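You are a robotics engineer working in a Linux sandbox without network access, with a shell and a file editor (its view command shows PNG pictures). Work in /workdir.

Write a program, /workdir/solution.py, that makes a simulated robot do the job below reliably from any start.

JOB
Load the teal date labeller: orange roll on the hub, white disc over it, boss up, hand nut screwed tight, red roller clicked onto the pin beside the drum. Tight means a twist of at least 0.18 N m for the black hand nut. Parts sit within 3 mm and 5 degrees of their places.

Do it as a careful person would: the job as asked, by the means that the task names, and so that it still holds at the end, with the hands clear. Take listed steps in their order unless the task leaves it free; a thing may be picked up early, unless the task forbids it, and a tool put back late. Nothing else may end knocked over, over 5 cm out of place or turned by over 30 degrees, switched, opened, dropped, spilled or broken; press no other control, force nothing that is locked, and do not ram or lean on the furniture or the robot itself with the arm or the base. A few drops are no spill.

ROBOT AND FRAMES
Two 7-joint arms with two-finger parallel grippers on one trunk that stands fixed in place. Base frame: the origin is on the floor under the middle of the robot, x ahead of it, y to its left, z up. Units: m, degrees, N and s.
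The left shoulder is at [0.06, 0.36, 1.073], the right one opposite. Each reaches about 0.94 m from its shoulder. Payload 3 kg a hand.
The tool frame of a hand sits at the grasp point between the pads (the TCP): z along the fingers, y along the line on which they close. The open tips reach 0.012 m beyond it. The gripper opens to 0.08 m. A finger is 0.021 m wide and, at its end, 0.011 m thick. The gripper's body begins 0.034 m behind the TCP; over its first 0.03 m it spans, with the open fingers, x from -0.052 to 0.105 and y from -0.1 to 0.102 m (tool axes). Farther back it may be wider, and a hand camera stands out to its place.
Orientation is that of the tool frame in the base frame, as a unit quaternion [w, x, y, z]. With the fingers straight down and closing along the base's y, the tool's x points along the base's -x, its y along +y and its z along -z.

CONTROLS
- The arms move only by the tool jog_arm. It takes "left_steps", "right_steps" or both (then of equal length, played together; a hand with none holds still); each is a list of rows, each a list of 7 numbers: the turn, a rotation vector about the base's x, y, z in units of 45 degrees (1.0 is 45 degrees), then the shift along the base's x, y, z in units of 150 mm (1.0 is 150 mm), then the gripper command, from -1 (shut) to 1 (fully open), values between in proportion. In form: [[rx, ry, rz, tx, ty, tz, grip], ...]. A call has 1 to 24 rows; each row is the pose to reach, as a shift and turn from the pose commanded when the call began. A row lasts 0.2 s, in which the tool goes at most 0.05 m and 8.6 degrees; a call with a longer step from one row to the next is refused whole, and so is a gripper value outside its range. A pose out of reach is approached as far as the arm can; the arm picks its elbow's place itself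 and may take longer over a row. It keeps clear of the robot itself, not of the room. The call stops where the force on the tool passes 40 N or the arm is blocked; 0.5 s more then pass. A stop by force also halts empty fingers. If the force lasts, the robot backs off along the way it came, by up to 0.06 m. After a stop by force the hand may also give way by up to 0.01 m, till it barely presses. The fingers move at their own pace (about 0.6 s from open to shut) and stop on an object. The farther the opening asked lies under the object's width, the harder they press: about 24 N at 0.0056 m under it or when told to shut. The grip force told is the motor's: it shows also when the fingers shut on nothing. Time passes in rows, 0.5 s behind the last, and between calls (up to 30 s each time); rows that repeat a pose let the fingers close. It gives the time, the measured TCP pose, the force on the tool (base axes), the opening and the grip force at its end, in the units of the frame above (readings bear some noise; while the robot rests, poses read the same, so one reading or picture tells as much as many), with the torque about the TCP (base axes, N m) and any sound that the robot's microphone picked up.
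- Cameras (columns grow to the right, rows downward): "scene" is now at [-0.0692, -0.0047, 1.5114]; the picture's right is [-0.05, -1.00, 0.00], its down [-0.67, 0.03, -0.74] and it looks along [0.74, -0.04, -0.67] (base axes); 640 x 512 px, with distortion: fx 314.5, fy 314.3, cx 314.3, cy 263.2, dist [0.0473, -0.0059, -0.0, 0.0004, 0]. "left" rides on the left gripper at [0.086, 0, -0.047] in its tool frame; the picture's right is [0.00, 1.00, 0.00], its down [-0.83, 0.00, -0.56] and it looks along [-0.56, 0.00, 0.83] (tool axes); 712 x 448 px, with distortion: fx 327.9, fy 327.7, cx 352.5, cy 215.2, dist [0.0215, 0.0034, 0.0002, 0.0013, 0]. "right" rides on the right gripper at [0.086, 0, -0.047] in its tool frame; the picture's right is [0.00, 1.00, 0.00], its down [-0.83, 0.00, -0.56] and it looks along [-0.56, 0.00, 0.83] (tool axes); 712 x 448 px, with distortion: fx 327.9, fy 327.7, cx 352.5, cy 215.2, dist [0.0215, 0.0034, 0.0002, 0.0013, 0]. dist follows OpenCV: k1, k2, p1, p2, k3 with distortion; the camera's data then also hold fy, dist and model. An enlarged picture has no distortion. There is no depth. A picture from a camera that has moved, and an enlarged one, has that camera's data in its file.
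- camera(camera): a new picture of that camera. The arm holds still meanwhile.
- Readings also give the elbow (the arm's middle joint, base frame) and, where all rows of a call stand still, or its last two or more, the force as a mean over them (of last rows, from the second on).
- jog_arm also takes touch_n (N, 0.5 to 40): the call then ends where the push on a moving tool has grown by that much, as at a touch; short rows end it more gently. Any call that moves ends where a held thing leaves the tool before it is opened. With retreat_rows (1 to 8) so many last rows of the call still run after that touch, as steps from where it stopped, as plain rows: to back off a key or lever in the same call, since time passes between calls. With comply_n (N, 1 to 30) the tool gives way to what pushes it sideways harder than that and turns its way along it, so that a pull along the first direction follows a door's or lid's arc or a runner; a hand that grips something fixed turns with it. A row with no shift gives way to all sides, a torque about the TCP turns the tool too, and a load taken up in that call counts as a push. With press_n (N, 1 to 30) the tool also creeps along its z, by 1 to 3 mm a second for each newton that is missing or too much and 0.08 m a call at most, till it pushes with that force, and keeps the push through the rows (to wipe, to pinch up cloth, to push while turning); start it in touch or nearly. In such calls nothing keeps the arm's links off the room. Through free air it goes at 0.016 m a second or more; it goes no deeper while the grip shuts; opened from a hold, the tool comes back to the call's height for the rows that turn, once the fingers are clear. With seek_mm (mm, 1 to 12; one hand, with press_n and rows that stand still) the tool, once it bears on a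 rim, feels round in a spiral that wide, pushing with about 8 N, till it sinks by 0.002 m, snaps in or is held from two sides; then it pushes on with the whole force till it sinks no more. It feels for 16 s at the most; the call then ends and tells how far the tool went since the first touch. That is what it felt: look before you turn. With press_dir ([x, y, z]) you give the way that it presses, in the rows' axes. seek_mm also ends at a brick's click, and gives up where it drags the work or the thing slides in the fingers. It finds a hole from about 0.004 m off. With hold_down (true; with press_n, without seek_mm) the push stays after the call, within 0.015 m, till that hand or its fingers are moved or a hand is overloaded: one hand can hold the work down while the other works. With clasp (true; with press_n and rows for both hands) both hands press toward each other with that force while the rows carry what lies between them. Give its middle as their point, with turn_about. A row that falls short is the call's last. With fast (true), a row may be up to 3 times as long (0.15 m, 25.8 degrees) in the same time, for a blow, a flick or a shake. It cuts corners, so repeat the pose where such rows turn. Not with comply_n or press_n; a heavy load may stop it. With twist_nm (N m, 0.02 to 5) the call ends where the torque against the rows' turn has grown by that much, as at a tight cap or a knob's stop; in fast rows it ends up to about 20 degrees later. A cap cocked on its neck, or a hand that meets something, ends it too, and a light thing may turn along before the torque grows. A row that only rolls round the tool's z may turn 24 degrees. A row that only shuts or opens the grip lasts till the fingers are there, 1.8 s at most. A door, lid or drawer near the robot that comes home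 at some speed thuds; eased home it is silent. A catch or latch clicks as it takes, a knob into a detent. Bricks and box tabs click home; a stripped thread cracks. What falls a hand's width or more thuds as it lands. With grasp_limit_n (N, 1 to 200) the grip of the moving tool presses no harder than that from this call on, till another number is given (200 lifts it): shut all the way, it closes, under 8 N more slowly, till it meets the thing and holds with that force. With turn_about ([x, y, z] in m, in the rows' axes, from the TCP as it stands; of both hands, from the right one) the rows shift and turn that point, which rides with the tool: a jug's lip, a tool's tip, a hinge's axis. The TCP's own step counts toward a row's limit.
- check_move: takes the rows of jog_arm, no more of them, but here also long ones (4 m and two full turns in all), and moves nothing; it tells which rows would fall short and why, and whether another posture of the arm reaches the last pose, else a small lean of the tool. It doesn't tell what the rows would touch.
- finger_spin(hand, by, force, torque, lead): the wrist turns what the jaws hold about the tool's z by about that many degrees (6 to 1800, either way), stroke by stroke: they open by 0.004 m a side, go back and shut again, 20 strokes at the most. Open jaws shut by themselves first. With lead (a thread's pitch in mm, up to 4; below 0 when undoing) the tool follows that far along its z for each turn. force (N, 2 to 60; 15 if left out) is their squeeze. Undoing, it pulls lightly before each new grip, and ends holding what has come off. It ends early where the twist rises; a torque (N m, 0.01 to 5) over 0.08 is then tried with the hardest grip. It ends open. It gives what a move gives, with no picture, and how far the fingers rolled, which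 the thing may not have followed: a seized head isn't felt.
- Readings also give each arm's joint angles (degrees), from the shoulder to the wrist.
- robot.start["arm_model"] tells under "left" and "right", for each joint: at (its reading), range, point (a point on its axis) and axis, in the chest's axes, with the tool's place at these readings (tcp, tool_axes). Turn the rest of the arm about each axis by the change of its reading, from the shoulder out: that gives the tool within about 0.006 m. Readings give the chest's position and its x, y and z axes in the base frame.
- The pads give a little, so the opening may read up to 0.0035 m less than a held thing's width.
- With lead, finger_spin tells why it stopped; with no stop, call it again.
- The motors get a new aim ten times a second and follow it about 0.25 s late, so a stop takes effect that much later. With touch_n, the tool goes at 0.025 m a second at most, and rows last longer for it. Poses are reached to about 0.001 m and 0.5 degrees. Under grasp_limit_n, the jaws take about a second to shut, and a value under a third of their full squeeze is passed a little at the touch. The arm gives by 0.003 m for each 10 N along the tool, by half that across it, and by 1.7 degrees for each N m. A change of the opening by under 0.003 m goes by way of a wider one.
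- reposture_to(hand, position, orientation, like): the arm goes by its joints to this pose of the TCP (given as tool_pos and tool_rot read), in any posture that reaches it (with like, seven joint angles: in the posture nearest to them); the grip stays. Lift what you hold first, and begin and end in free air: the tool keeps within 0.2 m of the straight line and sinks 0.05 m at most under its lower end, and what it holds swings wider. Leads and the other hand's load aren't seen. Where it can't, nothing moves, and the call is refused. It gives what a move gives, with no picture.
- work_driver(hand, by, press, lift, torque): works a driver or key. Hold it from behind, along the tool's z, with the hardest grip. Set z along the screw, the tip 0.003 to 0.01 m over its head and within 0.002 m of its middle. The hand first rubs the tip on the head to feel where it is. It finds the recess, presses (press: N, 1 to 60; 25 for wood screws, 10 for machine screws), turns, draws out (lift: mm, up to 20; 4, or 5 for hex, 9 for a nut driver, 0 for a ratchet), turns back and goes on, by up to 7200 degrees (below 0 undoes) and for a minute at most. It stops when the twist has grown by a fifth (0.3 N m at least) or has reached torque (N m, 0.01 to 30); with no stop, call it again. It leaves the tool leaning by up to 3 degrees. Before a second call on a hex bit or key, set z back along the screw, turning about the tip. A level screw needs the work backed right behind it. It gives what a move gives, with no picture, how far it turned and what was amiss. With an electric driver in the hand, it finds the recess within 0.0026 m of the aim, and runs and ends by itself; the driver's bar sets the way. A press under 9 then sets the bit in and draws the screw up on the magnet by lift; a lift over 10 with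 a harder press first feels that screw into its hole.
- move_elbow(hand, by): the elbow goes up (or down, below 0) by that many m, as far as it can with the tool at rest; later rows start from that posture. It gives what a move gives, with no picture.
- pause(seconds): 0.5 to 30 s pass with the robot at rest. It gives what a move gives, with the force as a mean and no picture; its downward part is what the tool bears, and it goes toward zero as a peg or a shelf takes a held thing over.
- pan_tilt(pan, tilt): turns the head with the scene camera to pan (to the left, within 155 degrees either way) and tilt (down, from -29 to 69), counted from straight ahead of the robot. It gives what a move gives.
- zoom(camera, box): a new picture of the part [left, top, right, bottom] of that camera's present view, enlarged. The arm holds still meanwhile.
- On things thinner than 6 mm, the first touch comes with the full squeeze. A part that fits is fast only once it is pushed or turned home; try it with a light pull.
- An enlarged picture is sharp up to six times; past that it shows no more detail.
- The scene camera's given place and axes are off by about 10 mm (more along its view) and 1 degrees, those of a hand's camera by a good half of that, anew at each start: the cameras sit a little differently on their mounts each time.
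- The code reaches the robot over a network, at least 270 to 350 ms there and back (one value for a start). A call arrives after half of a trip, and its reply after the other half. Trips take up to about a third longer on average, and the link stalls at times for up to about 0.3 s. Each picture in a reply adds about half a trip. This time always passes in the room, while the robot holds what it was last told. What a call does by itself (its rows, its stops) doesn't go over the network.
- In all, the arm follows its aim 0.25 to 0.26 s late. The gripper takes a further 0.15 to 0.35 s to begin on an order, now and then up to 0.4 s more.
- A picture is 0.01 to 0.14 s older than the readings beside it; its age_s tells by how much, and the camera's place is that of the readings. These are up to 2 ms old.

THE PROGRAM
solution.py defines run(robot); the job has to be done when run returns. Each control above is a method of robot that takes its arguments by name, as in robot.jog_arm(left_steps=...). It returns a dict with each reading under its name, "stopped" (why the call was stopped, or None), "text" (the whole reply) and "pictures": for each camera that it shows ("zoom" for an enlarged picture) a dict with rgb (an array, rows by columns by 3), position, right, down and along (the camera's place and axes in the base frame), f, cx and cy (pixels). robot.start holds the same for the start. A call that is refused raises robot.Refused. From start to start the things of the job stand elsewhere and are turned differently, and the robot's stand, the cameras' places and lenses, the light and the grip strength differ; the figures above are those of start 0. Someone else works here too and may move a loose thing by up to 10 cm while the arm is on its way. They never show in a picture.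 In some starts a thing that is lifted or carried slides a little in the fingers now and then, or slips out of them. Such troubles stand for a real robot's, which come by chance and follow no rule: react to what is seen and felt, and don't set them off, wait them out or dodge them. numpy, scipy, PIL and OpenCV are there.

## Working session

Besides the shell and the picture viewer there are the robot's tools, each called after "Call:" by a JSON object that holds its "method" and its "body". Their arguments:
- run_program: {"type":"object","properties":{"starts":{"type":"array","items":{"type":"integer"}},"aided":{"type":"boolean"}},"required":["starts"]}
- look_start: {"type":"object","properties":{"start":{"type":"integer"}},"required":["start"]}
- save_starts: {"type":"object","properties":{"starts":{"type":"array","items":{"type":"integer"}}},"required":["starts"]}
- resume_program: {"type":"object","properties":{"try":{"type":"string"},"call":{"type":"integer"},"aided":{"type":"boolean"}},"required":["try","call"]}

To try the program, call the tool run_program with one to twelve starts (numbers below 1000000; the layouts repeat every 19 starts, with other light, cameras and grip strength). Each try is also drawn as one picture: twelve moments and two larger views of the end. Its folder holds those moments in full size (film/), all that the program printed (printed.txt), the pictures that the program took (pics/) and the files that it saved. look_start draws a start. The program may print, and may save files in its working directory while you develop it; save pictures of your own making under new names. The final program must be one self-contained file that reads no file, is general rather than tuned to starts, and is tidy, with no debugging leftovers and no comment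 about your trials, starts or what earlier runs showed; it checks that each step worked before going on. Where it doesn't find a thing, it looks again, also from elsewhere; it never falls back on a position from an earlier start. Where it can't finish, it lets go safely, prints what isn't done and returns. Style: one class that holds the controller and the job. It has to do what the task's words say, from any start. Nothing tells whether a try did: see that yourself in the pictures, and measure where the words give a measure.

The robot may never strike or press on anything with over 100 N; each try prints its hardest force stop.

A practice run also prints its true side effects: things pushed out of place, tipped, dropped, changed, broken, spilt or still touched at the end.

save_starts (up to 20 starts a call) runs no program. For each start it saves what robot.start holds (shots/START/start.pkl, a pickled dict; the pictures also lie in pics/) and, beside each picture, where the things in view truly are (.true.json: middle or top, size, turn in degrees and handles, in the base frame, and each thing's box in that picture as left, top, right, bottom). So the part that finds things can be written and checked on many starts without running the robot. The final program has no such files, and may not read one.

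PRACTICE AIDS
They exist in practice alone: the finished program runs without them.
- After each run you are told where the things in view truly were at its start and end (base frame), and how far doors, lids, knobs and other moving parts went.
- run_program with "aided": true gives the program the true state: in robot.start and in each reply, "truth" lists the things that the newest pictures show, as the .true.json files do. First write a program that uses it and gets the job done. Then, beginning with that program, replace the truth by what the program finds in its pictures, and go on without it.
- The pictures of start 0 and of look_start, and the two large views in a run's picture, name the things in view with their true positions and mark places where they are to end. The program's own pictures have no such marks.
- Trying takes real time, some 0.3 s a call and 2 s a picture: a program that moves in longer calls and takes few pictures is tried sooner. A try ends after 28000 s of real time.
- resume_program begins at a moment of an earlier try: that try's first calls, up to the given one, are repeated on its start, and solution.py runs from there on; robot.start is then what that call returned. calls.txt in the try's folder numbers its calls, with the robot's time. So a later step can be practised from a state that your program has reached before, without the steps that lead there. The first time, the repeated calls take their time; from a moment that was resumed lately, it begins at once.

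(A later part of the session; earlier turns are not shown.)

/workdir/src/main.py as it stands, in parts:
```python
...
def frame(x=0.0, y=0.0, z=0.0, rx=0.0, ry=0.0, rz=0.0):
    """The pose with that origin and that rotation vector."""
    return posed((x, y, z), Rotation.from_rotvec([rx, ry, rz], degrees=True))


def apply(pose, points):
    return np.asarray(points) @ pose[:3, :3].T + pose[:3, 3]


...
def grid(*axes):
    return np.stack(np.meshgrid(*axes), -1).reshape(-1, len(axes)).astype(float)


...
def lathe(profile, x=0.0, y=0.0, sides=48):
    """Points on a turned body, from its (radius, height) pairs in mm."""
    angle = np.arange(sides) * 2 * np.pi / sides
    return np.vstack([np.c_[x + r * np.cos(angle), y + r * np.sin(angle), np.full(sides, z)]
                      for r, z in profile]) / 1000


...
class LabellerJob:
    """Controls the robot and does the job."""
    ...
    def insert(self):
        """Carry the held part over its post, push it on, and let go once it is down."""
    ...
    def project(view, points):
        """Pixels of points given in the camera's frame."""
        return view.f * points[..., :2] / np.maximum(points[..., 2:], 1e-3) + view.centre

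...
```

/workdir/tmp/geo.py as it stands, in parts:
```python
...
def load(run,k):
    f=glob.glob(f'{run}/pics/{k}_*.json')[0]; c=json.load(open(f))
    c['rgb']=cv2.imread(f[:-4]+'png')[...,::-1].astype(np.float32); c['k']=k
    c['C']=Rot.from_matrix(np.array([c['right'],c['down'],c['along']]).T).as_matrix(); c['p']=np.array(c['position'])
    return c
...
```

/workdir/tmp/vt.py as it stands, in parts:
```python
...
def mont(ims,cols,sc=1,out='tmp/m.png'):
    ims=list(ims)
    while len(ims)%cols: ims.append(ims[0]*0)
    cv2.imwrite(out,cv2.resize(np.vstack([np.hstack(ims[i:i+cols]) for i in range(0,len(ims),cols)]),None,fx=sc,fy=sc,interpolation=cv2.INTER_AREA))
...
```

```bash
cd /workdir && sed -n 330,700p src/main.py
```

```text
    def holds_fast(self, hand):
        """Whether the held part resists a light pull."""
        home = self.tools[hand]
        held = not self.move(hand, raised(home, 0.004), step=0.0005, touch_n=1.5)
        self.move(hand, home, touch_n=6)
        return held

    def set_down(self, onward):
        """Stand the held part on a bare piece of the table where the onward hand can take it."""
        name, hand = self.load.name, self.load.hand
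        goal = self.bare_spot(onward)
        self.travel(hand, raised(goal, LOOK))
        self.move(hand, raised(goal, 0.015), step=0.015)
        self.move(hand, raised(goal, -0.005), step=0.003, touch_n=3)
        self.poses[name], self.load = self.tools[hand] @ self.load.grip, None
        self.release(hand, PARTS[name].gap)

    def release(self, hand, gap):
        self.set_gap(hand, min(gap, self.gaps[hand] + 0.012))
        self.rise(hand)

    def tighten(self):
        """Screw the nut down stroke by stroke until the twist is there, and see that it is down on the disc."""
        gap, grip = PARTS['nut'].width + 0.012, self.grip('nut', 0)
        hand, first, last = self.sweep(grip, gap)
        self.travel(hand, raised(self.aim(self.seat('nut'), grip, first), LOOK), gap=gap)
        if not self.follow_labeller(self.look(hand)):
            self.search('labeller')
            raise RuntimeError('the labeller is no longer where it was')
        start = raised(self.aim(self.seat('nut'), grip, first), 0.001)
        self.settle(hand, raised(start, 0.026))
        if not self.move(hand, start, touch_n=5):
            self.rise(hand)
            raise RuntimeError('the fingers met something beside the nut')
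        twists = []
        for _ in range(int((THREAD_RUN / THREAD_PITCH + 2) * 360 / (first - last))):
            twists += self.stroke(hand, start, last, gap)
            if self.is_tight(twists):
                break
        self.rise(hand)
        view = self.look(hand)
        self.follow_labeller(view)
        pose = self.track(view, 'nut', self.seat('nut'), 0.003, height_play=0.004)
        if pose is None or pose[2, 3] > self.seat('nut')[2, 3] + 0.002:
            raise RuntimeError('the nut is not down on the disc')
        self.poses['nut'] = pose
        if not self.is_tight(twists):
            raise RuntimeError('the fingers slip before the twist is reached')

    def stroke(self, hand, start, last, gap):
        """Turn the nut clockwise up to the last heading: briskly while it runs free, then in small steps.

        Gives the twist felt after each of those steps.
        """
        self.move(hand, start, spin=22)
        self.settle(hand, start)
        if abs(self.set_gap(hand, 0) - PARTS['nut'].width) > 0.004:
            self.release(hand, gap)
            raise RuntimeError('the nut is not between the fingers')
        here, twists = self.tools[hand], []
        angles = np.arange(12, heading(here) - last + 1, 12)
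        if self.jog(hand, [raised(here, -THREAD_PITCH * angle / 360) @ frame(rz=angle) for angle in angles],
                    twist_nm=0.1)['stopped']:
            for _ in range(int((heading(self.tools[hand]) - last) / 4)):
                twists.append(self.jog(hand, [self.tools[hand] @ frame(rz=4)])[hand + '_wrist_torque'][2])
                if self.is_tight(twists):
                    break
        self.set_gap(hand, gap)
        return twists

    @staticmethod
    def is_tight(twists):
        """Whether the latest twists exceed the one asked for, by a margin that covers their noise."""
        return any(sum(twists[-count:]) / count > TIGHT + margin for count, margin in ((3, 0.07), (12, 0.025)))

    def feel_table_height(self, hand):
        """Touch the tip of the stud with a fingertip: the pictures leave the height a little open."""
        tip = PARTS['nut'].tip
        stance = self.stance(hand, self.poses['labeller'] @ frame(*PARTS['nut'].seat[:2], tip),
                             frame(y=0.0055, z=TIPS) @ DOWN, 0, 0.02, margin=-0.002)
        if stance is None:
            return
        self.travel(hand, raised(stance.tool, 0.02), gap=0)
        self.settle(hand, raised(stance.tool, 0.008))
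        if not self.move(hand, raised(stance.tool, -0.006), step=0.001, touch_n=2):
            self.table = self.tools[hand][2, 3] - TIPS - tip
        self.rise(hand)
        self.set_gap(hand, 0.08)

    # ------------------------------------------------------------------ planning

    @staticmethod
    def grip(name, lean):
        """An upright part's pose in the frame of a hand whose fingers lean outward by that angle."""
        dip = TIPS * (np.cos(np.radians(lean)) - 1) + 0.0105 * abs(np.sin(np.radians(lean)))
        return inv(frame(z=PARTS[name].grasp + dip) @ DOWN @ frame(ry=-lean))

    @staticmethod
    def aim(place, grip, yaw):
        """The pose of a hand with that heading that has its part upright at the place."""
        return frame(*place[:3, 3], rz=yaw - heading(inv(grip))) @ inv(grip)

    @staticmethod
    def bearing(hand, point):
        """The direction from the hand's shoulder to a point."""
        x, y = (point - SHOULDERS[hand])[:2]
        return np.degrees(np.arctan2(y, x))

    @staticmethod
    def spare_reach(hand, tool):
        """By how much the arm could still stretch at this pose."""
        wrist = apply(tool, [0, 0, -0.207]) - SHOULDERS[hand]
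        along = wrist @ tool[:3, 2]
        return 0.719 - np.hypot(along, norm(wrist - along * tool[:3, 2]) - 0.088)

    def drawn_in(self, hand, tool, extra=0.0):
        """The pose moved toward the shoulder until it is in easy reach, and by extra more."""
        outward = frame(rz=self.bearing(hand, tool[:3, 3]))[:3, 0]
        for back in np.arange(0, 0.5, 0.005):
            if self.spare_reach(hand, frame(*-back * outward) @ tool) > 0.008:
                break
        return frame(*-(back + extra) * outward) @ tool

    def distance(self, points, ignore=()):
        """How near these points come to any known thing, up to 0.05 m."""
        least = 0.05
        for name, pose in self.poses.items():
            local = apply(inv(pose), points)
            for piece in MODELS[name]:
                if name not in ignore and piece.planes is not None:
                    near = local[((local > piece.points.min(0) - least) & (local < piece.points.max(0) + least)).all(1)]
                    least = (near @ piece.planes[:, :3].T + piece.planes[:, 3]).max(1).min(initial=least)
        return least

    def clearance(self, tool, gap, ignore=(), load=None):
        """How near a hand at this pose comes to things and, with its body, to the table."""
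        finger = skin((-0.0105, 0, -0.034), (0.0105, 0.011, TIPS), 0.005)
        finger[:, 1] = gap / 2 + finger[:, 1] * np.interp(finger[:, 2], (-0.034, TIPS), (2.5, 1))
        carried = [apply(load.grip, piece.points) for piece in MODELS[load.name]] if load else []
        points = apply(tool, np.vstack([HAND_BODY, finger, finger * [1, -1, 1], *carried]))
        return min(self.distance(points, ignore), points[:len(HAND_BODY), 2].min() - self.table)

    def stance(self, hand, place, grip, gap, lift, ignore=(), margin=0.003):
        """The best heading for a hand that comes down to have its part at the place: its pose and cost, or None."""
        options = []
        for twist in range(-100, 101, 10):
            tool = self.aim(place, grip, self.bearing(hand, place[:3, 3]) + twist)
            spare = min(self.spare_reach(hand, raised(tool, z)) for z in (0, lift))
            if spare > 0.002:
                room = min(self.clearance(raised(tool, z), gap, ignore) for z in (0, lift / 2, lift))
                if room > margin:
                    cost = abs(twist) / 150 + (max(0.02 - room, 0) / 0.01) ** 2 + max(0.03 - spare, 0) / 0.03
                    options.append(Record(tool=tool, cost=cost))
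        return min(options, key=lambda option: option.cost, default=None)

    def plan(self, name):
        """The hand and grip with which to take a part, and the hand that will put it on."""
        part, options = PARTS[name], []
        for lean in (0, 7, 14, 21, 28):
            grip = self.grip(name, lean)
            for hand in SHOULDERS:
                take = self.stance(hand, self.poses[name], grip, part.gap, LOOK, [name])
                if take:
                    put = self.stance(hand, self.seat(name, loose=True), grip, part.width + 0.012,
                                      self.entry(name) + HOVER, [name])
                    other = next(other for other in SHOULDERS if other != hand)
                    options.append((take.cost + lean / 10 + (put.cost if put else 10), hand, grip,
                                    hand if put else other))
        if not options:
            raise RuntimeError(f'no hand can get at the {name}')
        return min(options, key=lambda option: option[0])[1:]

    def sweep(self, grip, gap):
        """The hand for the nut, and the headings between which it can turn there freely."""
        seat, options = self.seat('nut'), []
        for hand in SHOULDERS:
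            spare = self.spare_reach(hand, raised(self.aim(seat, grip, 0), 0.03))
            yaws = self.bearing(hand, seat[:3, 3]) + np.arange(-100, 101, 10)
            room = [min(self.clearance(raised(self.aim(seat, grip, yaw), z), gap, self.fitted) for z in (0, LOOK))
                    for yaw in yaws]
            for last, first in itertools.combinations(range(len(yaws)), 2):
                if spare > 0.002 and 2 <= first - last <= 15 and min(room[last:first + 1]) > 0.01:
                    merit = first - last + min(spare, 0.06) / 0.01 - abs(first + last - 20) / 10
                    options.append((merit, hand, yaws[first], yaws[last]))
        if not options:
            raise RuntimeError('no hand has room to turn the nut')
        return max(options)[1:]

    def bare_spot(self, onward):
        """The pose in which the hand stands its part on the nearest clear and bare piece of the table."""
        name, hand = self.load.name, self.load.hand
        steps = np.arange(-0.3, 0.3, 0.02)
        places = self.poses['labeller'][:3, 3] + grid(steps, steps, [0])
        corners = apply(self.poses['labeller'], MODELS['labeller'][0].points)
        places = places[Delaunay(np.vstack([corners, *self.stands])[:, :2]).find_simplex(places[:, :2]) >= 0]
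        around = lathe([(r, 0) for r in range(4, 41, 6)])
        seen = self.sample(self.overview.rgb, self.project(
            self.overview, apply(inv(self.overview.camera), places[:, None] + around)))
        places = np.vstack([places[(seen.min((1, 2)) > 0.4) & (np.ptp(seen, axis=2).max(1) < 0.15)], *self.stands])
        for place in places[np.argsort(norm(places - self.tools[hand][:3, 3], axis=1))]:
            reachable = self.spare_reach(onward, self.aim(frame(*place), self.grip(name, 0), 0)) > 0.03
            if self.distance(place + around) > 0.003 and (reachable or onward == hand):
                stance = self.stance(hand, frame(*place), self.load.grip, PARTS[name].gap, LOOK)
                if stance:
                    return stance.tool
        raise RuntimeError(f'there is no free place for the {name}')

    # ------------------------------------------------------------------ moving

    def note(self, reply):
        for hand in SHOULDERS:
            self.tools[hand] = posed(reply[hand + '_tool_pos'], Rotation.from_quat(np.roll(reply[hand + '_tool_rot'], -1)))
            self.gaps[hand] = reply[hand + '_finger_gap']

    @staticmethod
    def between(start, end, step, spin=7.5):
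        """Poses along the straight way, with the wrist turning through headings it can take."""
        swing = heading(end) - heading(start)
        tilt = turn(frame(rz=swing) @ start, end)
        spin = spin if norm(tilt) < 3 else 7.5
        count = int(np.ceil(max(norm(end[:3, 3] - start[:3, 3]) / step, (abs(swing) + norm(tilt)) / spin, 1)))
        poses = []
        for share in np.arange(1, count + 1) / count:
            pose = frame(rz=swing * (share - 1)) @ frame(0, 0, 0, *tilt * share) @ frame(rz=swing) @ start
            pose[:3, 3] = start[:3, 3] + share * (end[:3, 3] - start[:3, 3])
            poses.append(pose)
        return poses

    def jog(self, hand, poses, **options):
        """One call of jog_arm through these poses. Raises if the held part is lost on the way."""
        here = self.tools[hand]
        rows = [[*turn(here, pose) / 45, *(pose[:3, 3] - here[:3, 3]) / 0.15, self.opening[hand] / 0.04 - 1]
                for pose in poses]
        reply = self.robot.jog_arm(**{hand + '_steps': np.array(rows).tolist()}, **options)
        self.note(reply)
        if self.load and self.load.hand == hand and self.gaps[hand] < PARTS[self.load.name].width - 0.006:
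            name, self.load = self.load.name, None
            raise RuntimeError(f'the {name} slipped out of the fingers')
        return reply

    def move(self, hand, goal, step=0.04, spin=7.5, **options):
        """Go straight to a pose; False if the hand was stopped on the way."""
        for _ in range(8):
            poses = self.between(self.tools[hand], goal, step, spin)
            if self.jog(hand, poses[:22], **options)['stopped']:
                return False
            if len(poses) <= 22:
                break
        return True

    def settle(self, hand, goal, within=0.001):
        """Go to a pose nearby and work off the play of the joints."""
        for _ in range(5):
            here = self.tools[hand]
            if norm(here[:3, 3] - goal[:3, 3]) < within and norm(turn(here, goal)) < 0.8:
                return
            if not self.move(hand, goal, step=0.012):
                raise RuntimeError('the hand was stopped')
        if norm(self.tools[hand][:3, 3] - goal[:3, 3]) > 0.003:
            raise RuntimeError('the hand does not get to its place')

    def set_gap(self, hand, gap):
        """Open or shut the fingers; gives the opening that they reach."""
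        self.opening[hand] = gap
        return self.jog(hand, [self.tools[hand]] * 2)[hand + '_finger_gap']

    def rise(self, hand):
        self.move(hand, raised(self.tools[hand], LOOK), step=0.015)

    def park(self, hand):
        if norm(self.tools[hand][:3, 3] - PARKED[hand][:3, 3]) > 0.02:
            self.follow_route(hand, PARKED[hand])

    def travel(self, hand, goal, gap=None):
        """Bring one hand to a pose in free air, the other one being out of the way."""
        for other in SHOULDERS:
            if other != hand:
                self.park(other)
        if gap is not None and gap != self.opening[hand]:
            self.set_gap(hand, gap)
        self.follow_route(hand, goal)

    def follow_route(self, hand, goal):
        """Take the lowest way to a pose on which the hand and its load keep clear of everything."""
        start, gap = self.tools[hand], self.gaps[hand]
        load = self.load if self.load and self.load.hand == hand else None
        wanted = min(0.015 if load else 0.03, *(self.clearance(end, gap, load=load) - 0.001 for end in (start, goal)))
        routes = []
        for height, back in itertools.product((0.0, 0.125, 0.15, OVERVIEW), (0.0, 0.04, 0.08)):
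            level = max(self.table + height, min(max(start[2, 3], goal[2, 3]), self.table + OVERVIEW))
            route = [self.drawn_in(hand, raised(end, max(level - end[2, 3], 0)), back) for end in (start, goal)] + [goal]
            room = min(self.clearance(pose, gap, load=load)
                       for a, b in zip([start] + route, route) for pose in self.between(a, b, 0.015))
            routes.append((room, route))
            if room >= wanted:
                break
        room, route = max(routes, key=lambda option: option[0])
        if room < min(wanted, 0.003):
            raise RuntimeError('there is no clear way for the hand')
        for pose in route:
            if len(self.between(self.tools[hand], pose, 0.004, 1.5)) > 1:
                if not self.move(hand, pose, step=0.02 if load else 0.04):
                    raise RuntimeError('the hand was stopped on its way')

    # ------------------------------------------------------------------ looking

    def look(self, camera):
        """A new picture of a camera's whole view, free of distortion.

        A hand's pose is taken from its camera's, which is steadier than the arm's readings.
        """
        rows, columns = self.robot.start['pictures'][camera]['rgb'].shape[:2]
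        shot = self.robot.zoom(camera=camera, box=[0, 0, columns, rows])['pictures']['zoom']
        given = posed(shot['position'], Rotation.from_matrix(np.c_[shot['right'], shot['down'], shot['along']]))
        if camera == 'scene':
            return self.as_view(shot, given)
        self.mounts[camera].append(inv(self.tools[camera]) @ given)
        mount = np.mean(self.mounts[camera], axis=0)
        self.tools[camera] = given @ inv(posed(mount[:3, 3], Rotation.from_matrix(mount[:3, :3])))
        return self.as_view(shot, given @ self.corrections[camera], camera, self.gaps[camera], self.tools[camera])

    def look_from_above(self, hand, point, twist=0, lean=0, back=0.12, aside=0.0):
        """A view of a point on the table from a height at which the hand clears everything."""
        tool = (frame(*point[:2], self.table + OVERVIEW, rz=self.bearing(hand, point) + twist)
                @ frame(-back, -aside) @ DOWN @ frame(ry=-lean))
        self.travel(hand, self.drawn_in(hand, tool), gap=None if self.load else 0.08)
        return self.look(hand)

    def find_from_head(self):
        """A view of the head camera that shows the labeller."""
        pan, tilt = self.robot.start['head pan, tilt']
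        for turn_by in (0, -25, 25, -50, 50):
            if turn_by:
                self.robot.pan_tilt(pan=pan + turn_by, tilt=tilt)
            view = self.look('scene')
            if self.footprint(view, TEAL, 0.024) is not None:
                return view
        raise RuntimeError('the labeller is not to be seen')

    def view_labeller(self, hand, guess):
        """Views of the labeller from all sides, each with the pose that it suggests."""
        views = []
        for twist, lean, back, aside in ((0, 0, 0.10, 0), (-70, 0, 0.02, 0.06), (0, 22, 0.19, 0.06),
                                         (70, 0, 0.02, -0.06), (0, -18, 0.03, -0.06)):
            view = self.look_from_above(hand, guess[:3, 3], twist, lean, back, aside)
            view.labeller = self.sight_labeller(view, (0.01, 0.01, 0.015, 1, 1, 5))
            if view.labeller is not None:
                guess = view.labeller
                views.append(view)
        if len(views) < 3:
            raise RuntimeError(f'the {hand} camera does not see the labeller well')
        return views

    def calibrate(self, views, table_play):
        """Find the labeller's pose and the camera's mount that explain all these views."""
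        x, y = np.mean([view.labeller[:2, 3] for view in views], axis=0)
        before = views[0].camera
        pose, share = self.fit(views, 'labeller', frame(x, y, self.table, rz=heading(views[-1].labeller)),
                               (0.02, 0.02, table_play, 0, 0, 5, 0.01, 0.01, 0.015, 1.5, 1.5, 1.5),
                               (0.018, 0.012, 0.008, 0.004, 0.002, 0.0012))
        if share < 0.7:
            raise RuntimeError('the views of the labeller do not agree')
        self.poses['labeller'], self.table = pose, pose[2, 3]
        self.corrections[views[0].hand] = self.corrections[views[0].hand] @ inv(before) @ views[0].camera

    def map_crate(self, scene, labeller_seen, views):
        """Place the crate, which the hands must keep clear of, from the head's view and then from a hand's."""
        pose = self.footprint(scene, BLUE, 0.17)
        if pose is not None:
            pose = frame(*self.poses['labeller'][:3, 3] - labeller_seen[:3, 3]) @ pose
            pose[2, 3] = self.table
```

```bash
cd /workdir && sed -n 700,1100p src/main.py; cat src/debug.py
```

```text
            pose[2, 3] = self.table
            fits = [self.fit(views, 'crate walls', pose @ frame(rz=quarter), (0.02, 0.02, 0, 0, 0, 4),
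                             (0.05, 0.03, 0.015, 0.008)) for quarter in (0, 90)]
            self.poses['crate'] = max(fits, key=lambda fit: fit[1])[0]

    def search(self, name, only_hand=None):
        """Look over the table, from one place after another, until that thing is found."""
        middle = self.poses['labeller'][:3, 3]
        last_seen = self.poses[name][:3, 3] if name in self.poses else middle
        places = [((last_seen + middle) / 2, 0), (last_seen, 40), (middle + [0, 0.18, 0], -30),
                  (middle + [0, -0.15, 0], 30), (middle + [-0.12, 0, 0], 0), (middle + [0.1, 0, 0], -60),
                  (middle + [0.1, 0, 0], 60)]
        for point, twist in places:
            hand = only_hand or min(SHOULDERS, key=lambda hand: norm(point - SHOULDERS[hand]))
            self.overview = self.look_from_above(hand, point, twist)
            if name in self.take_stock(self.overview):
                return
        raise RuntimeError(f'the {name} is not to be seen')

    def take_stock(self, view):
        """Update the places of the labeller and of the loose parts; gives the names of those seen."""
        seen = []
        if self.follow_labeller(view) or self.follow_labeller(view, self.sight_labeller(view, (0.01, 0.01, 0, 0, 0, 5))):
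            seen.append('labeller')
        for name in PARTS:
            if name not in self.fitted and not (self.load and self.load.name == name):
                pose = self.find_part(view, name)
                if pose is not None:
                    self.poses[name] = pose
                    self.stands.append(pose[:3, 3])
                    seen.append(name)
        return seen

    def follow_labeller(self, view, guess=None):
        """Measure the labeller anew near its known pose, or near a guess; tell whether it is there.

        Its size in the picture also corrects the view's distance from it.
        """
        known, camera = self.poses['labeller'], view.camera
        pose, share = self.fit([view], 'labeller', known if guess is None else guess,
                               (0.002, 0.002, 0, 0, 0, 1.5, 0, 0, 0.0015), (0.005, 0.0025, 0.0012))
        if share < SURE:
            view.camera = camera
            return False
        for name in self.fitted + ['labeller']:
            self.poses[name] = pose @ inv(known) @ self.poses[name]
        return True

    def find_part(self, view, name):
        """The pose of a loose part anywhere in the view, or None."""
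        found = [self.place_part(view, name, frame(x, y, self.table), 0.008 if name == 'disc' else 0.024)
                 for x, y in self.spots(view, name)]
        pose, share = max(found, key=lambda option: option[1], default=(None, 0))
        return pose if share > SURE + 0.1 else None

    def track(self, view, name, near, spread, height_play=0.0007):
        """The pose of a part that should be about there, or None."""
        pose, share = self.place_part(view, name, near, spread, height_play)
        return pose if share > SURE else None

    def place_part(self, view, name, near, spread, height_play=0.0007):
        """The pose within spread of this one that best fits the view, with the share of its outline that is seen."""
        step = max(0.001, spread / 12)
        steps = np.arange(-spread, spread + step / 2, step)
        spins = (0, 11, 22, 34) if name == 'nut' else (0,)
        score, pose = self.scan(view, name, [near @ frame(rz=spin) for spin in spins], grid(steps, steps, [0]), step)
        if score < 0.4:
            return pose, 0
        return self.fit([view], name, pose, (0.003, 0.003, height_play, 0, 0, 10 * (name == 'nut')),
                        (0.003, 0.002, 0.001))

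    def look_past_load(self):
        """Measure the held part and the labeller in one picture; tell whether the labeller is in its place."""
        view = self.look(self.load.hand)
        self.measure_load(view)
        if not self.follow_labeller(view):
            return False
        self.measure_load(view)
        return True

    def measure_load(self, view):
        """Measure how the held part lies in the fingers, which it may have slid in."""
        name, tool = self.load.name, view.tool
        play = (0.002, 0.0005, 0.002, 1, 3, 10 * (name == 'nut'))
        pose, share = self.fit([view], name, tool @ self.load.grip, play, (0.002, 0.001), tool)
        if share < 0.8:
            tilts = [tool @ frame(ry=tilt) @ self.load.grip @ frame(rz=spin) for tilt in range(-30, 31, 5)
                     for spin in ((0, 15, 30) if name == 'nut' else (0,))]
            shifts = grid(np.arange(-0.012, 0.0121, 0.001), [0], np.arange(-0.008, 0.0161, 0.001)) @ tool[:3, :3].T
            slid = self.fit([view], name, self.scan(view, name, tilts, shifts, 0.001)[1], play, (0.002, 0.001), tool)
            if slid[1] > max(share + 0.05, SURE + 0.05):
                pose, share = slid
        if share < 0.5:
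            raise RuntimeError(f'the {name} cannot be made out between the fingers')
        self.load.grip = inv(tool) @ pose

    def spots(self, view, name):
        """Places on the table round the labeller that stand out the way this part does, best first."""
        contrast, radius, height = PARTS[name].spot
        steps = np.arange(-0.42, 0.42, 0.002)
        places = self.poses['labeller'][:3, 3] + grid(steps, steps, [height]).reshape(len(steps), -1, 3)
        top = self.sample(view.rgb - 1, self.project(view, apply(inv(view.camera), places))) @ contrast
        top = cv2.GaussianBlur(top, (0, 0), radius / 0.004)
        around = [np.roll(top, (round(x), round(y)), (0, 1))
                  for x, y, _ in lathe([(2000 * radius, 0)], sides=12) / 0.002]
        stand_out = top - np.sort(around, axis=0)[-4]
        peaks = (stand_out == cv2.dilate(stand_out, np.ones((9, 9)))) & (stand_out > 0.05)
        return places[peaks][np.argsort(-stand_out[peaks])][:16, :2]

    def patch(self, view, colour):
        """The outline pixels of the largest nearby patch in the labeller's teal or the crate's blue, if any."""
        r, g, b = cv2.GaussianBlur(view.rgb, (0, 0), 1.0).transpose(2, 0, 1)
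        if colour is TEAL:
            mask, farthest = (g - r > 0.22 * g + 0.02) & (b > 0.7 * g) & (b < 1.15 * g), 1.0
        else:
            mask, farthest = (b - g > 0.2 * b + 0.02) & (g > 0.9 * r), 1.5
        mask = cv2.morphologyEx(mask.astype(np.uint8), cv2.MORPH_CLOSE, np.ones((5, 5), np.uint8))
        shapes = cv2.findContours(mask, cv2.RETR_EXTERNAL, cv2.CHAIN_APPROX_SIMPLE)[0]
        for shape in sorted(shapes, key=cv2.contourArea, reverse=True):
            if (cv2.contourArea(shape) > (0.04 * view.f) ** 2
                    and norm(self.on_plane(view, shape.mean(0), self.table)[0, :2]) < farthest):
                return cv2.convexHull(shape)[:, 0].astype(float)
        return None

    def footprint(self, view, colour, height):
        """The pose of the upright box of that colour and height, its long side along x, if it is in view."""
        pixels = self.patch(view, colour)
        if pixels is None:
            return None
        low, high = (self.on_plane(view, pixels, self.table + z)[:, :2].astype(np.float32) for z in (0, height))
        area, both = cv2.intersectConvexConvex(1000 * low, 1000 * high)
        if area < 2500:
            return None
        (x, y), (length, width), angle = cv2.minAreaRect(both)
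        return frame(x / 1000, y / 1000, self.table, rz=angle + 90 * (length < width))

    def sight_labeller(self, view, play):
        """The labeller's pose from its colour and outline in one view, or None."""
        rough = self.footprint(view, TEAL, 0.024)
        if rough is None:
            return None
        sight = (rough[:3, 3] - view.camera[:3, 3]) / norm(rough[:3, 3] - view.camera[:3, 3])
        fits = [self.fit([view], 'labeller', frame(*depth * sight) @ rough @ frame(rz=half), play,
                         (0.012, 0.008, 0.004, 0.002, 0.001))
                for half in (0, 180) for depth in {-play[2], 0, play[2]}]
        pose, share = max(fits, key=lambda fit: fit[1])
        return pose if share > SURE else None

    # ------------------------------------------------------------------ outlines in pictures

    @staticmethod
    def as_view(shot, camera, hand=None, gap=0.08, tool=None):
        """A picture, balanced so that the table is white, with the pose of its camera."""
        rgb = shot['rgb'].astype(np.float32)
        pixels = rgb[::4, ::4].reshape(-1, 3)
        grey = pixels[np.ptp(pixels, axis=1) <= 0.3 * pixels.max(1)]
        level = grey.mean(1)
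        white = np.median(grey[level >= np.median(level)], axis=0) if len(grey) else 128
        return Record(rgb=rgb / np.maximum(white, 20), f=shot['f'], centre=np.array([shot['cx'], shot['cy']]),
                      camera=camera, hand=hand, gap=gap, tool=tool, slopes={})

    @staticmethod
    def project(view, points):
        """Pixels of points given in the camera's frame."""
        return view.f * points[..., :2] / np.maximum(points[..., 2:], 1e-3) + view.centre

    @staticmethod
    def on_plane(view, pixels, height):
        """Where the rays through these pixels meet a level plane."""
        rays = np.c_[(pixels - view.centre) / view.f, np.ones(len(pixels))] @ view.camera[:3, :3].T
        return view.camera[:3, 3] + rays * (height - view.camera[2, 3]) / np.minimum(rays[:, 2:], -1e-3)

    @staticmethod
    def sample(image, pixels):
        return cv2.remap(image, pixels.astype(np.float32), None, cv2.INTER_LINEAR)

    def steps(self, view, pixels, normals, contrast, blur=0.0):
        """By how much the weighted colour drops along the normals at these pixels, and changes across them."""
        blur = round(max(blur, 1.2), 1)
        if blur not in view.slopes:
            smooth = cv2.GaussianBlur(view.rgb, (0, 0), blur) * (2.5 * blur / 8)
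            view.slopes[blur] = [cv2.Sobel(smooth, -1, 1, 0), cv2.Sobel(smooth, -1, 0, 1)]
        right, down = (self.sample(image, pixels) for image in view.slopes[blur])
        x, y = normals[..., :1], normals[..., 1:]
        drop, sideways = (np.where(contrast.any(-1), (slope * contrast).sum(-1), np.sqrt((slope ** 2).mean(-1)))
                          for slope in (-right * x - down * y, right * y - down * x))
        return drop, abs(sideways)

    @staticmethod
    def screened(points, eye, planes, beyond=False):
        """Which points a convex piece hides from the eye; with beyond, also those seen against it."""
        room = -(points @ planes[:, :3].T + planes[:, 3] + 0.0002)
        rate = (eye - points) @ planes[:, :3].T
        limit = room / np.where(abs(rate) < 1e-12, 1e-12, rate)
        return np.where(rate < 0, limit, -1 if beyond else 0).max(1) < np.where(rate >= 0, limit, 1).min(1)

    @staticmethod
    def fingers(gap):
        """The two fingers as convex pieces in the tool's frame."""
        tip = grid([-0.012, 0.012], [gap / 2 - 0.002, gap / 2 + 0.013], [0.013])
        root = grid([-0.014, 0.014], [gap / 2 - 0.002, gap / 2 + 0.034], [-0.05])
        return [solid(np.vstack([tip, root]) * [1, side, 1]) for side in (1, -1)]

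    def outline(self, view, name, pose):
        """The visible edge points of a thing (in its own frame), their outward normals and contrasts."""
        to_camera = inv(view.camera) @ pose
        eye = inv(to_camera)[:3, 3]
        screens = [(inv(place) @ pose, piece) for other, place in self.poses.items() if other != name
                   for piece in MODELS[other]]
        if view.hand:
            screens += [(inv(view.tool) @ pose, piece) for piece in self.fingers(view.gap)]
        if self.load and self.load.hand == view.hand and self.load.name != name:
            screens += [(inv(view.tool @ self.load.grip) @ pose, piece) for piece in MODELS[self.load.name]]
        edges = []
        for piece in MODELS[name]:
            if piece.contrast is None or piece.facing * (eye[2] - piece.points[0, 2]) < 0:
                continue
            seen = apply(to_camera, piece.points)
            seen = Rotation.align_vectors([0, 0, 1], seen.mean(0))[0].apply(seen)
            flat = self.project(view, seen)
            loop = cv2.convexHull(flat.astype(np.float32), returnPoints=False)[:, 0]
            loop = np.r_[loop, loop[0]]
            along = np.r_[0, np.cumsum(norm(np.diff(flat[loop], axis=0), axis=1))]
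            marks = np.linspace(0, along[-1], int(np.clip(along[-1] / 3, 24, 800)), endpoint=False)
            points, ahead, behind = (np.stack([np.interp(marks + shift, along, piece.points[loop, k], period=along[-1])
                                               for k in range(3)], 1) for shift in (0, 1, -1))
            tangent = self.project(view, apply(to_camera, ahead)) - self.project(view, apply(to_camera, behind))
            normals = tangent[:, ::-1] * [1, -1] / np.maximum(norm(tangent, axis=1, keepdims=True), 1e-9)
            pixels = self.project(view, apply(to_camera, points))
            keep = ((pixels > 5) & (pixels < np.array(view.rgb.shape[1::-1]) - 6)).all(1)
            if piece.contrast is TEAL:  # seen edge-on, the plate's sides mirror the table
                sight = np.cross(points - eye, ahead - behind)
                keep &= (points[:, 2] > 0.015) | (abs(sight[:, 2]) > 0.3 * norm(sight, axis=1))
            for other in MODELS[name]:
                if other is not piece and other.planes is not None:
                    keep[keep] = ~self.screened(points[keep], eye, other.planes, beyond=name == 'roller')
            for into, other in screens:
                if other.planes is not None:
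                    keep[keep] = ~self.screened(apply(into, points[keep]), apply(into, eye), other.planes)
            edges.append(np.c_[points, normals, np.tile(piece.contrast, (len(points), 1))][keep])
        edges = np.vstack(edges)
        return edges[:, :3], edges[:, 3:5], edges[:, 5:]

    @staticmethod
    def scale(view, pose):
        """Pixels per metre at a thing's distance."""
        return view.f / max((inv(view.camera) @ pose)[2, 3], 0.08)

    def scan(self, view, name, poses, shifts, step):
        """The best of these poses, each moved by each of the shifts, with how well edges follow it."""
        best = (-1.0, poses[0])
        for pose in poses:
            points, normals, contrast = (part[::2] for part in self.outline(view, name, pose))
            if len(points) < 8:
                continue
            pixels = self.project(view, apply(inv(view.camera), apply(pose, points) + shifts[:, None]))
            drop, sideways = self.steps(view, pixels, normals, contrast, 0.6 * step * self.scale(view, poses[0]))
            faint = 0.015 if name == 'disc' else 0.06
            scores = (np.maximum(drop - sideways, 0) / np.sqrt(drop ** 2 + sideways ** 2 + faint ** 2)).mean(1)
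            if scores.max() > best[0]:
                best = (scores.max(), frame(*shifts[scores.argmax()]) @ pose)
        return best

    def match(self, view, name, pose, reach):
        """Edges of the picture within reach of the outline: its points, their normals, the edges' pixels."""
        points, normals, contrast = self.outline(view, name, pose)
        if not len(points):
            return points, normals, normals, 0
        pixels = self.project(view, apply(inv(view.camera) @ pose, points))
        span = np.ceil(max(reach * self.scale(view, pose), 1.5)) + 0.5
        offsets = np.arange(-span, span + 0.1, 0.5)
        across = pixels[:, None] + offsets[:, None] * normals[:, None]
        drop, sideways = self.steps(view, across, normals[:, None], contrast[:, None])
        before, middle, after = drop[:, :-2], drop[:, 1:-1], drop[:, 2:]
        peaks = np.where((middle >= before) & (middle > after) & (middle > 1.5 * sideways[:, 1:-1]), middle, 0)
        chosen = np.arange(len(points)), (peaks * (1 - 0.5 * (offsets[1:-1] / span) ** 2)).argmax(1)
        bend = np.minimum(before - 2 * middle + after, -1e-9)
        offset = offsets[1:-1][chosen[1]] + 0.25 * ((before - after) / bend)[chosen]
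        found = peaks[chosen] > (0.012 if name == 'disc' else 0.03)
        return points[found], normals[found], (pixels + offset[:, None] * normals)[found], len(points)

    def fit(self, views, name, pose, play, reaches, axes=np.eye(4)):
        """Refine a pose until its outline lies on the pictures' edges; also gives the share that does.

        play: how far it may shift along and turn about the given axes; six more values free
        the mount of the views' camera as well.
        """
        play = np.r_[play, np.zeros(12 - len(play))]
        free = np.flatnonzero(play)
        pivot = frame(*pose[:3, 3]) @ frame(0, 0, 0, *turn(np.eye(4), axes))
        cameras = [view.camera for view in views]
        change = np.zeros(12)

        def placed(change):
            return pivot @ frame(*change[:6]) @ inv(pivot) @ pose

        def misses(change):
            thing, mount = placed(change), frame(*change[6:])
            return np.concatenate([
                ((self.project(view, apply(inv(camera @ mount) @ thing, points)) - pixels) * normals).sum(1)
                for view, camera, (points, normals, pixels, _) in zip(views, cameras, matches)])

        for reach in reaches:
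            matches = [self.match(view, name, placed(change), reach) for view in views]
            soft = max(0.6, reach * self.scale(views[0], pose) / 5)
            for _ in range(4):
                miss = misses(change)
                rates = np.stack([misses(change + 1e-3 * play * (np.arange(12) == k)) - miss for k in free], 1) / 1e-3
                weighted = rates.T / (soft ** 2 + miss ** 2) / 10
                change[free] -= play[free] * np.linalg.solve(weighted @ rates + np.eye(len(free)),
                                                             weighted @ miss + change[free] / play[free])
            for view, camera in zip(views, cameras):
                view.camera = camera @ frame(*change[6:])
        close = abs(misses(change)) < max(1.2, 0.0006 * self.scale(views[0], pose))
        return placed(change), close.sum() / max(sum(match[3] for match in matches), 24 * len(views))


def run(robot):
    LabellerJob(robot).run()


# ---- development wrapper ----
import pickle as _pk, traceback as _tb, time as _tm
np.set_printoptions(precision=4, suppress=True, linewidth=220)
import builtins as _bi
_F=open('debug.txt','w')
def print(*a):
    _bi.print(*a,file=_F,flush=True)
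    if str(a[0]).startswith(('Not done','The labeller is loaded','CRASH')): _bi.print(*a)
def _d(T): return 'None' if T is None else f'{(T[:3,3]*1000).round(1)} yaw {heading(T):.1f} slant {slant(T):.1f}'
_N={'labeller':'date labeller','roll':'orange label roll','disc':'white guide disc','nut':'black hand nut','roller':'red ink roller','crate':'picking crate'}
class Dev(LabellerJob):
    def __init__(s,robot):
        super().__init__(robot); s.log=[]; s.truth={}; s.ncall=0; s.quiet=False
        for nm in ('jog_arm','zoom','pan_tilt','pause','check_move','camera'):
            def wrap(f,nm=nm):
                def g(**k):
                    r=f(**k); s.ncall+=1
                    for t in r.get('truth',[]) or []: s.truth[t['name']]=t
                    s.lastreply=r; s.t=r.get('time',getattr(s,'t',0)); return r
                return g
            if not hasattr(s,'_R'): s._R=Record(start=robot.start,Refused=robot.Refused)
            setattr(s._R,nm,wrap(getattr(robot,nm)))
        s.robot=s._R
    def tr(s,name):
        t=s.truth.get(_N.get(name,'picking crate')); return '' if not t else f"truth {t['centre']} yaw {t.get('yaw')} tilt {t.get('tilt')} {t.get('foot_top_z')}"
    def jog(s,hand,poses,**o):
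        try: return super().jog(hand,poses,**o)
        finally:
            r=s.lastreply; T=s.tools[hand]; extra={k:v for k,v in s.lastreply.items() if k not in s.robot.start and 'mean' not in k and 'allow' not in k and k!='truth'}
            if 'right_force' not in r: print('   REFUSED',o)
            elif not s.quiet or r['stopped'] or 'twist_nm' in o:
                print(f"   c{s.ncall} t{r['time']} {hand[0]} n{len(poses)} {o or ''} at {(T[:3,3]*1000).round(1)} yaw {heading(T):.0f} err {((T[:3,3]-poses[-1][:3,3])*1000).round(1)} {norm(turn(T,poses[-1])):.1f} F{r[hand+'_force']} T{r[hand+'_wrist_torque']} gap {r[hand+'_finger_gap']} {r[hand+'_grip_force']} {(r['stopped'] or '')[:70]} { {k:v for k,v in extra.items() if 'stopped' not in k} or ''}")
    def look(s,c):
        v=super().look(c)
        s.log.append(dict(cam=c,shot={k:s.lastreply['pictures']['zoom'][k] for k in ('rgb','f','cx','cy')},camera=v.camera.copy(),tool=v.tool,gap=v.gap,poses={k:p.copy() for k,p in s.poses.items()},load=s.load and dict(vars(s.load)),fitted=list(s.fitted),table=s.table,truth=dict(s.truth),call=s.ncall,mounts=dict(s.corrections),who=[f.name for f in _tb.extract_stack() if f.name not in ('look','look_past_load')][-1]))
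        print(f'  LOOK {len(s.log)-1} c{s.ncall} {c} {s.log[-1]["who"]}'); return v
    def fit(s,views,name,pose,play,*a,**k):
        r=super().fit(views,name,pose,play,*a,**k); who=_tb.extract_stack(limit=4)
        if not (who[-2].name=='measure_load' and r[1]>0.8 and norm(r[0][:3,3]-pose[:3,3])<0.0004) and 'find_part' not in [w.name for w in who] and 'sight_labeller' not in [w.name for w in who]:
            print(f'  fit {name} [{who[-2].name}] {_d(r[0])} share {r[1]:.2f} moved {((r[0][:3,3]-pose[:3,3])*1000).round(1)} {s.tr(name)}')
        return r
    def find_part(s,v,name):
        r=super().find_part(v,name); print('  find',name,_d(r),s.tr(name)); return r
    def measure_load(s,v):
        g=s.load.grip.copy(); super().measure_load(v); n=s.load.grip
        if norm(n[:3,3]-g[:3,3])>0.0008 or norm(turn(g,n))>2: print('  LOAD',s.load.name,'change',((n[:3,3]-g[:3,3])*1000).round(1),turn(g,n).round(1),'now',(n[:3,3]*1000).round(1))
    def calibrate(s,v,table_play):
        super().calibrate(v,table_play); print('  table',round(s.table,4))
    def feel_table_height(s,h):
        super().feel_table_height(h); print('  felt table',round(s.table,4))
    def plan(s,name):
        t=_tm.time(); r=super().plan(name); print('  PLAN',name,r[0],'lean %.0f'%slant(r[1],DOWN),r[2],'%.1fs'%(_tm.time()-t)); return r
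    def sweep(s,*a):
        r=super().sweep(*a); print('  SWEEP',r); return r
    def stroke(s,*a,**k):
        s.quiet=True
        try:
            r=super().stroke(*a,**k)
            if r: print('  TWISTS',r)
            return r
        finally: s.quiet=False
def run(robot):
    j=Dev(robot); t=_tm.time()
    try: j.run()
    except Exception: print('CRASH',_tb.format_exc())
    finally:
        _pk.dump(j.log,open('log.pkl','wb')); print('real',round(_tm.time()-t),'cpu',round(_tm.process_time()),'calls',j.ncall,'sim',j.t)
```

```bash
cd /workdir && cp src/main.py src/main_v1.py && cp src/main.py solution.py && ls; ls tmp | head -80; cat tmp/vt.py; cat tmp/sum.sh; cat tmp/hand.py; ls runs 2>/dev/null | tail -30
```

```text
__pycache__
dev.sh
pics
runs
shots
solution.py
src
start0
tmp
a1.py
a2.py
base.py
bs.py
c2_0_left.pkl
c2_0_right.pkl
c2_11_left.pkl
c2_11_right.pkl
c2_14_left.pkl
c2_14_right.pkl
c2_3_left.pkl
c2_3_right.pkl
cal.py
cal_0_left_given.pkl
cal_0_left_tcp.pkl
cal_0_right_given.pkl
cal_0_right_tcp.pkl
cal_11_left_given.pkl
cal_11_left_tcp.pkl
cal_11_right_given.pkl
cal_11_right_tcp.pkl
cal_14_left_given.pkl
cal_14_left_tcp.pkl
cal_14_right_given.pkl
cal_14_right_tcp.pkl
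cal_3_left_given.pkl
cal_3_left_tcp.pkl
cal_3_right_given.pkl
cal_3_right_tcp.pkl
cm.py
col.py
cr.py
disc.png
discL.png
drift.py
dump.py
e1.py
e2.py
e3.py
e4.py
e5.py
e6.py
e7.py
foc.py
foc2.py
geo.py
geo2.py
geo3.py
geo4.py
geo5.py
hand.py
lab.pkl
lg.sh
lst.py
m.png
m2.png
main_014.py
mm.py
mont.py
nut.png
p1.py
reach.py
res.py
roll.png
rollL.png
roller.png
s7.py
sh.py
shr.py
sum.sh
t1.py
t2.py
t3.py
t4.py
t5.py
t6.py
t7.py
t8.py
vt.py
import sys,pickle,time; sys.path.insert(0,'src'); sys.path.insert(0,'tmp')
import importlib, main
from main import *
np.set_printoptions(precision=4, suppress=True, linewidth=200)
a=np.radians(34.22); NOM=np.eye(4); NOM[:3,:3]=np.array([[0,1,0],[-np.cos(a),0,-np.sin(a)],[-np.sin(a),0,np.cos(a)]]).T; NOM[:3,3]=[0.086,0,-0.047]
def job():
    j=LabellerJob.__new__(LabellerJob); j.poses={}; j.table=0.85; j.load=None; j.fitted=[]; return j
def shotcam(s):
    T=np.eye(4); T[:3,:3]=Rotation.from_matrix(np.array([s['right'],s['down'],s['along']]).T).as_matrix(); T[:3,3]=s['position']; return T
def mk(e,mount=NOM,gap=0.08):
    tag,h,pose,s=e
    if h=='scene': return LabellerJob.as_view(s,shotcam(s))
    T=np.eye(4); T[:3,:3]=pose[1].as_matrix(); T[:3,3]=pose[0]
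    return LabellerJob.as_view(s,T@mount,h,gap,T)
def show(j,v,items,text=''):
    im=(np.clip(v.rgb[...,::-1]*0.65,0,1)**0.8*255).astype(np.uint8).copy()
    for name,pose in items:
        if pose is None: continue
        if name=='crate': name='crate walls'
        P,n,c=j.outline(v,name,pose)
        for u in j.project(v,apply(inv(v.camera)@pose,P)): cv2.circle(im,tuple(np.round(u).astype(int)),0,(0,255,255),-1)
    cv2.putText(im,text,(3,18),0,0.6,(0,255,0),2); return cv2.resize(im,(712,449))
def mont(ims,cols,sc=1,out='tmp/m.png'):
    ims=list(ims)
    while len(ims)%cols: ims.append(ims[0]*0)
    cv2.imwrite(out,cv2.resize(np.vstack([np.hstack(ims[i:i+cols]) for i in range(0,len(ims),cols)]),None,fx=sc,fy=sc,interpolation=cv2.INTER_AREA))
def desc(T): return None if T is None else f'{(T[:3,3]*1000).round(1)} {turn(np.eye(4),T).round(1)}'
def replay(e):
    j=job(); j.poses={k:p.copy() for k,p in e['poses'].items()}; j.table=e['table']; j.fitted=list(e['fitted']); j.load=e['load'] and Record(**e['load']); j.mounts=e['mounts']
    v=LabellerJob.as_view(e['shot'],e['camera'].copy(),None if e['cam']=='scene' else e['cam'],e['gap'],e['tool'])
    return j,v
def rlog(run):
    import glob
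    return pickle.load(open(glob.glob(f'runs/{run}*/log.pkl')[0],'rb'))
#!/bin/sh
for d in runs/$1_start*; do echo "== ${d#runs/}: $(grep -c 'snap' $d/debug.txt) snaps, $(grep -c seek_mm $d/debug.txt) seeks; $(tail -1 $d/debug.txt) tw $(grep TWISTS $d/debug.txt | tail -1 | cut -c9-90)"; grep -v -e '^ ' -e '^Done' -e '^real' -e 'is loaded' $d/debug.txt | sed 's/Trying to [^:]*: //' | cut -c1-130 | uniq -c; grep "LOAD" $d/debug.txt | awk -F'[][]' '{split($2,a," "); if (a[1]^2+a[2]^2+a[3]^2>9) print}' | cut -c1-100;  done
import sys; sys.path.insert(0,'tmp')
from vt import *
ims=[]
for rgb,f,c,C,T in pickle.load(open('runs/019_start0/hand.pkl','rb'))[:4]:
    v=Record(f=f,centre=c); im=(np.clip(rgb[...,::-1]*0.65,0,1)**0.8*255).astype(np.uint8)
    u=LabellerJob.project(v,apply(inv(C)@T,[[0,0,-0.06]]))[0]; x0,y0=int(u[0]-130),int(max(u[1]-120,0)); k=2.5
    im=cv2.resize(im[y0:y0+210,x0:x0+260],None,fx=k,fy=k,interpolation=cv2.INTER_CUBIC)
    for p in LabellerJob.project(v,apply(inv(C)@T,np.vstack([HAND_BODY[::3],[[0,0,0],[0,0,0.012]]]))): cv2.circle(im,tuple(((p-[x0,y0])*k).astype(int)),0,(0,255,255),-1)
    ims.append(cv2.resize(im,(650,525)))
mont(ims,2,1)
014_start11
014_start2
014_start3
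014_start4
014_start5
014_start6
014_start7
014_start8
014_start9
015_start0
016_start0
017_start0
017_start3
017_start5
017_start6
017_start7
017_start9
018_start12
018_start13
018_start15
018_start16
018_start17
018_start18
018_start20
018_start21
018_start23
018_start27
018_start29
018_start30
019_start0
```

View /workdir/tmp/m.png

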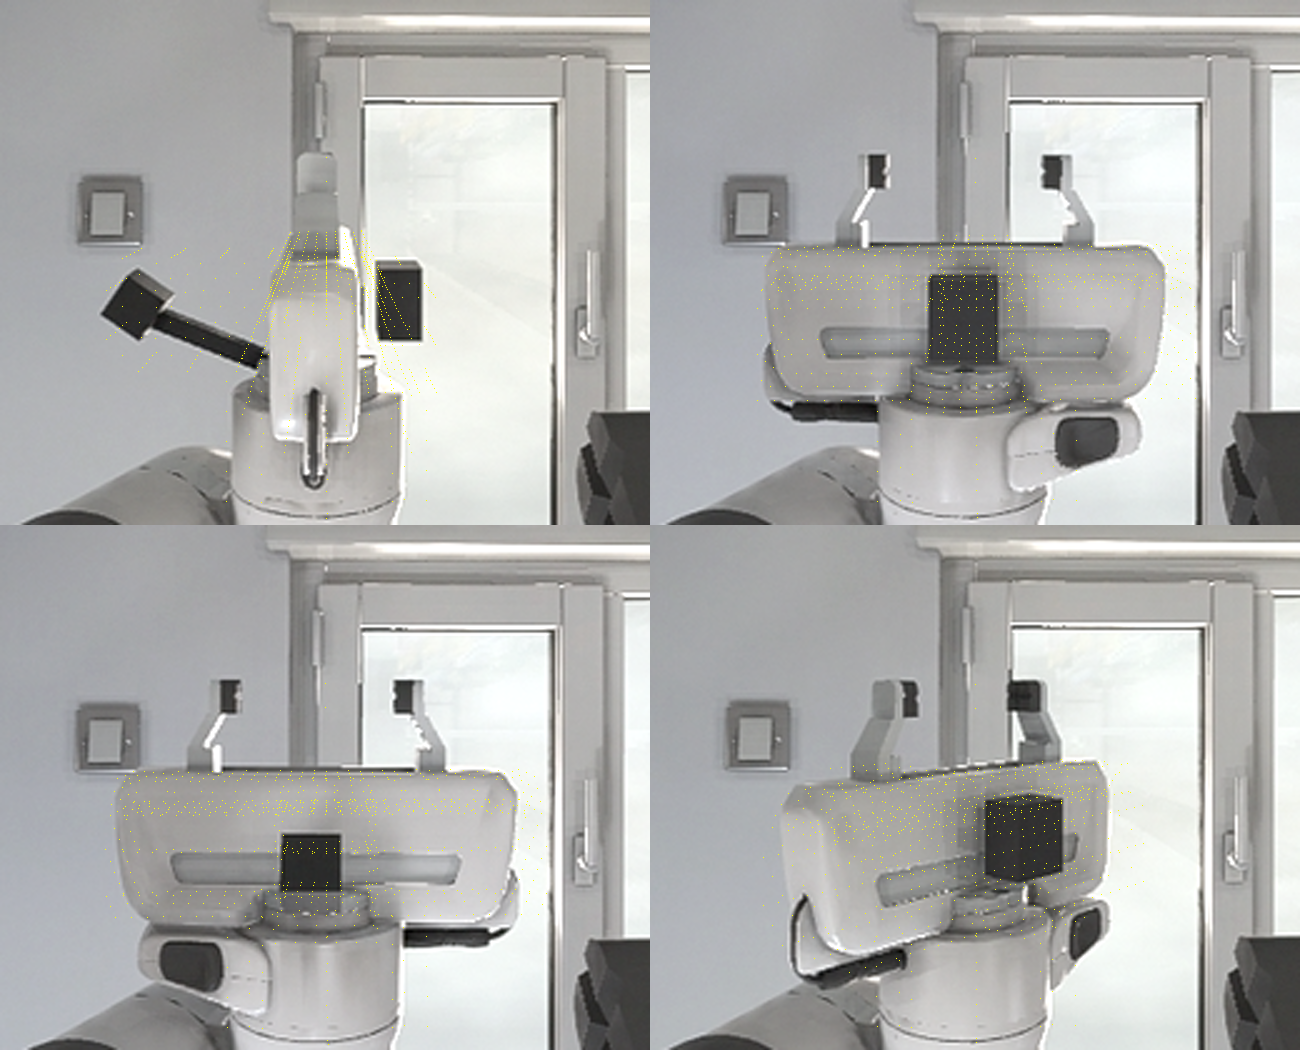

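```bash
cd /workdir && cat > tmp/hand2.py <<'E'
import sys; sys.path.insert(0,'tmp')
from vt import *
ims=[]
def box(lo,hi): return grid(*zip(lo,hi))
cam=frame(0.086,0,-0.047,ry=-34)
P=[np.vstack([box((-.018,-.096,-.035),(.018,.096,-.035)),box((-.022,-.102,-.05),(.022,.102,-.05)),box((-.024,-.102,-.115),(.024,.102,-.115))]),
 box((-.052,-.018,-.09),(-.03,.018,-.045)),
 apply(cam,box((-.012,-.012,-.022),(.012,.012,0.0))),
 lathe([(45,-220),(45,-115)],sides=24)]
for rgb,f,c,C,T in pickle.load(open('runs/019_start0/hand.pkl','rb'))[:4]:
    v=Record(f=f,centre=c); im=(np.clip(rgb[...,::-1]*0.65,0,1)**0.8*255).astype(np.uint8)
    u=LabellerJob.project(v,apply(inv(C)@T,[[0,0,-0.06]]))[0]; x0,y0=int(u[0]-130),int(max(u[1]-120,0)); k=2.5
    im=cv2.resize(im[y0:y0+210,x0:x0+260],None,fx=k,fy=k,interpolation=cv2.INTER_CUBIC)
    for p in P:
        q=((LabellerJob.project(v,apply(inv(C)@T,p))-[x0,y0]+0.5)*k).astype(np.int32)
        cv2.polylines(im,[cv2.convexHull(q)],True,(0,0,255),1)
    for g in (1,-1):
        q=((LabellerJob.project(v,apply(inv(C)@T,box((-.0105,g*.04,-.006),(.0105,g*.051,.012))))-[x0,y0]+0.5)*k).astype(np.int32)
        cv2.polylines(im,[cv2.convexHull(q)],True,(0,200,0),1)
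    ims.append(cv2.resize(im,(650,525)))
mont(ims,2,1)
E
python3 tmp/hand2.py
```

```text
(no output)
```

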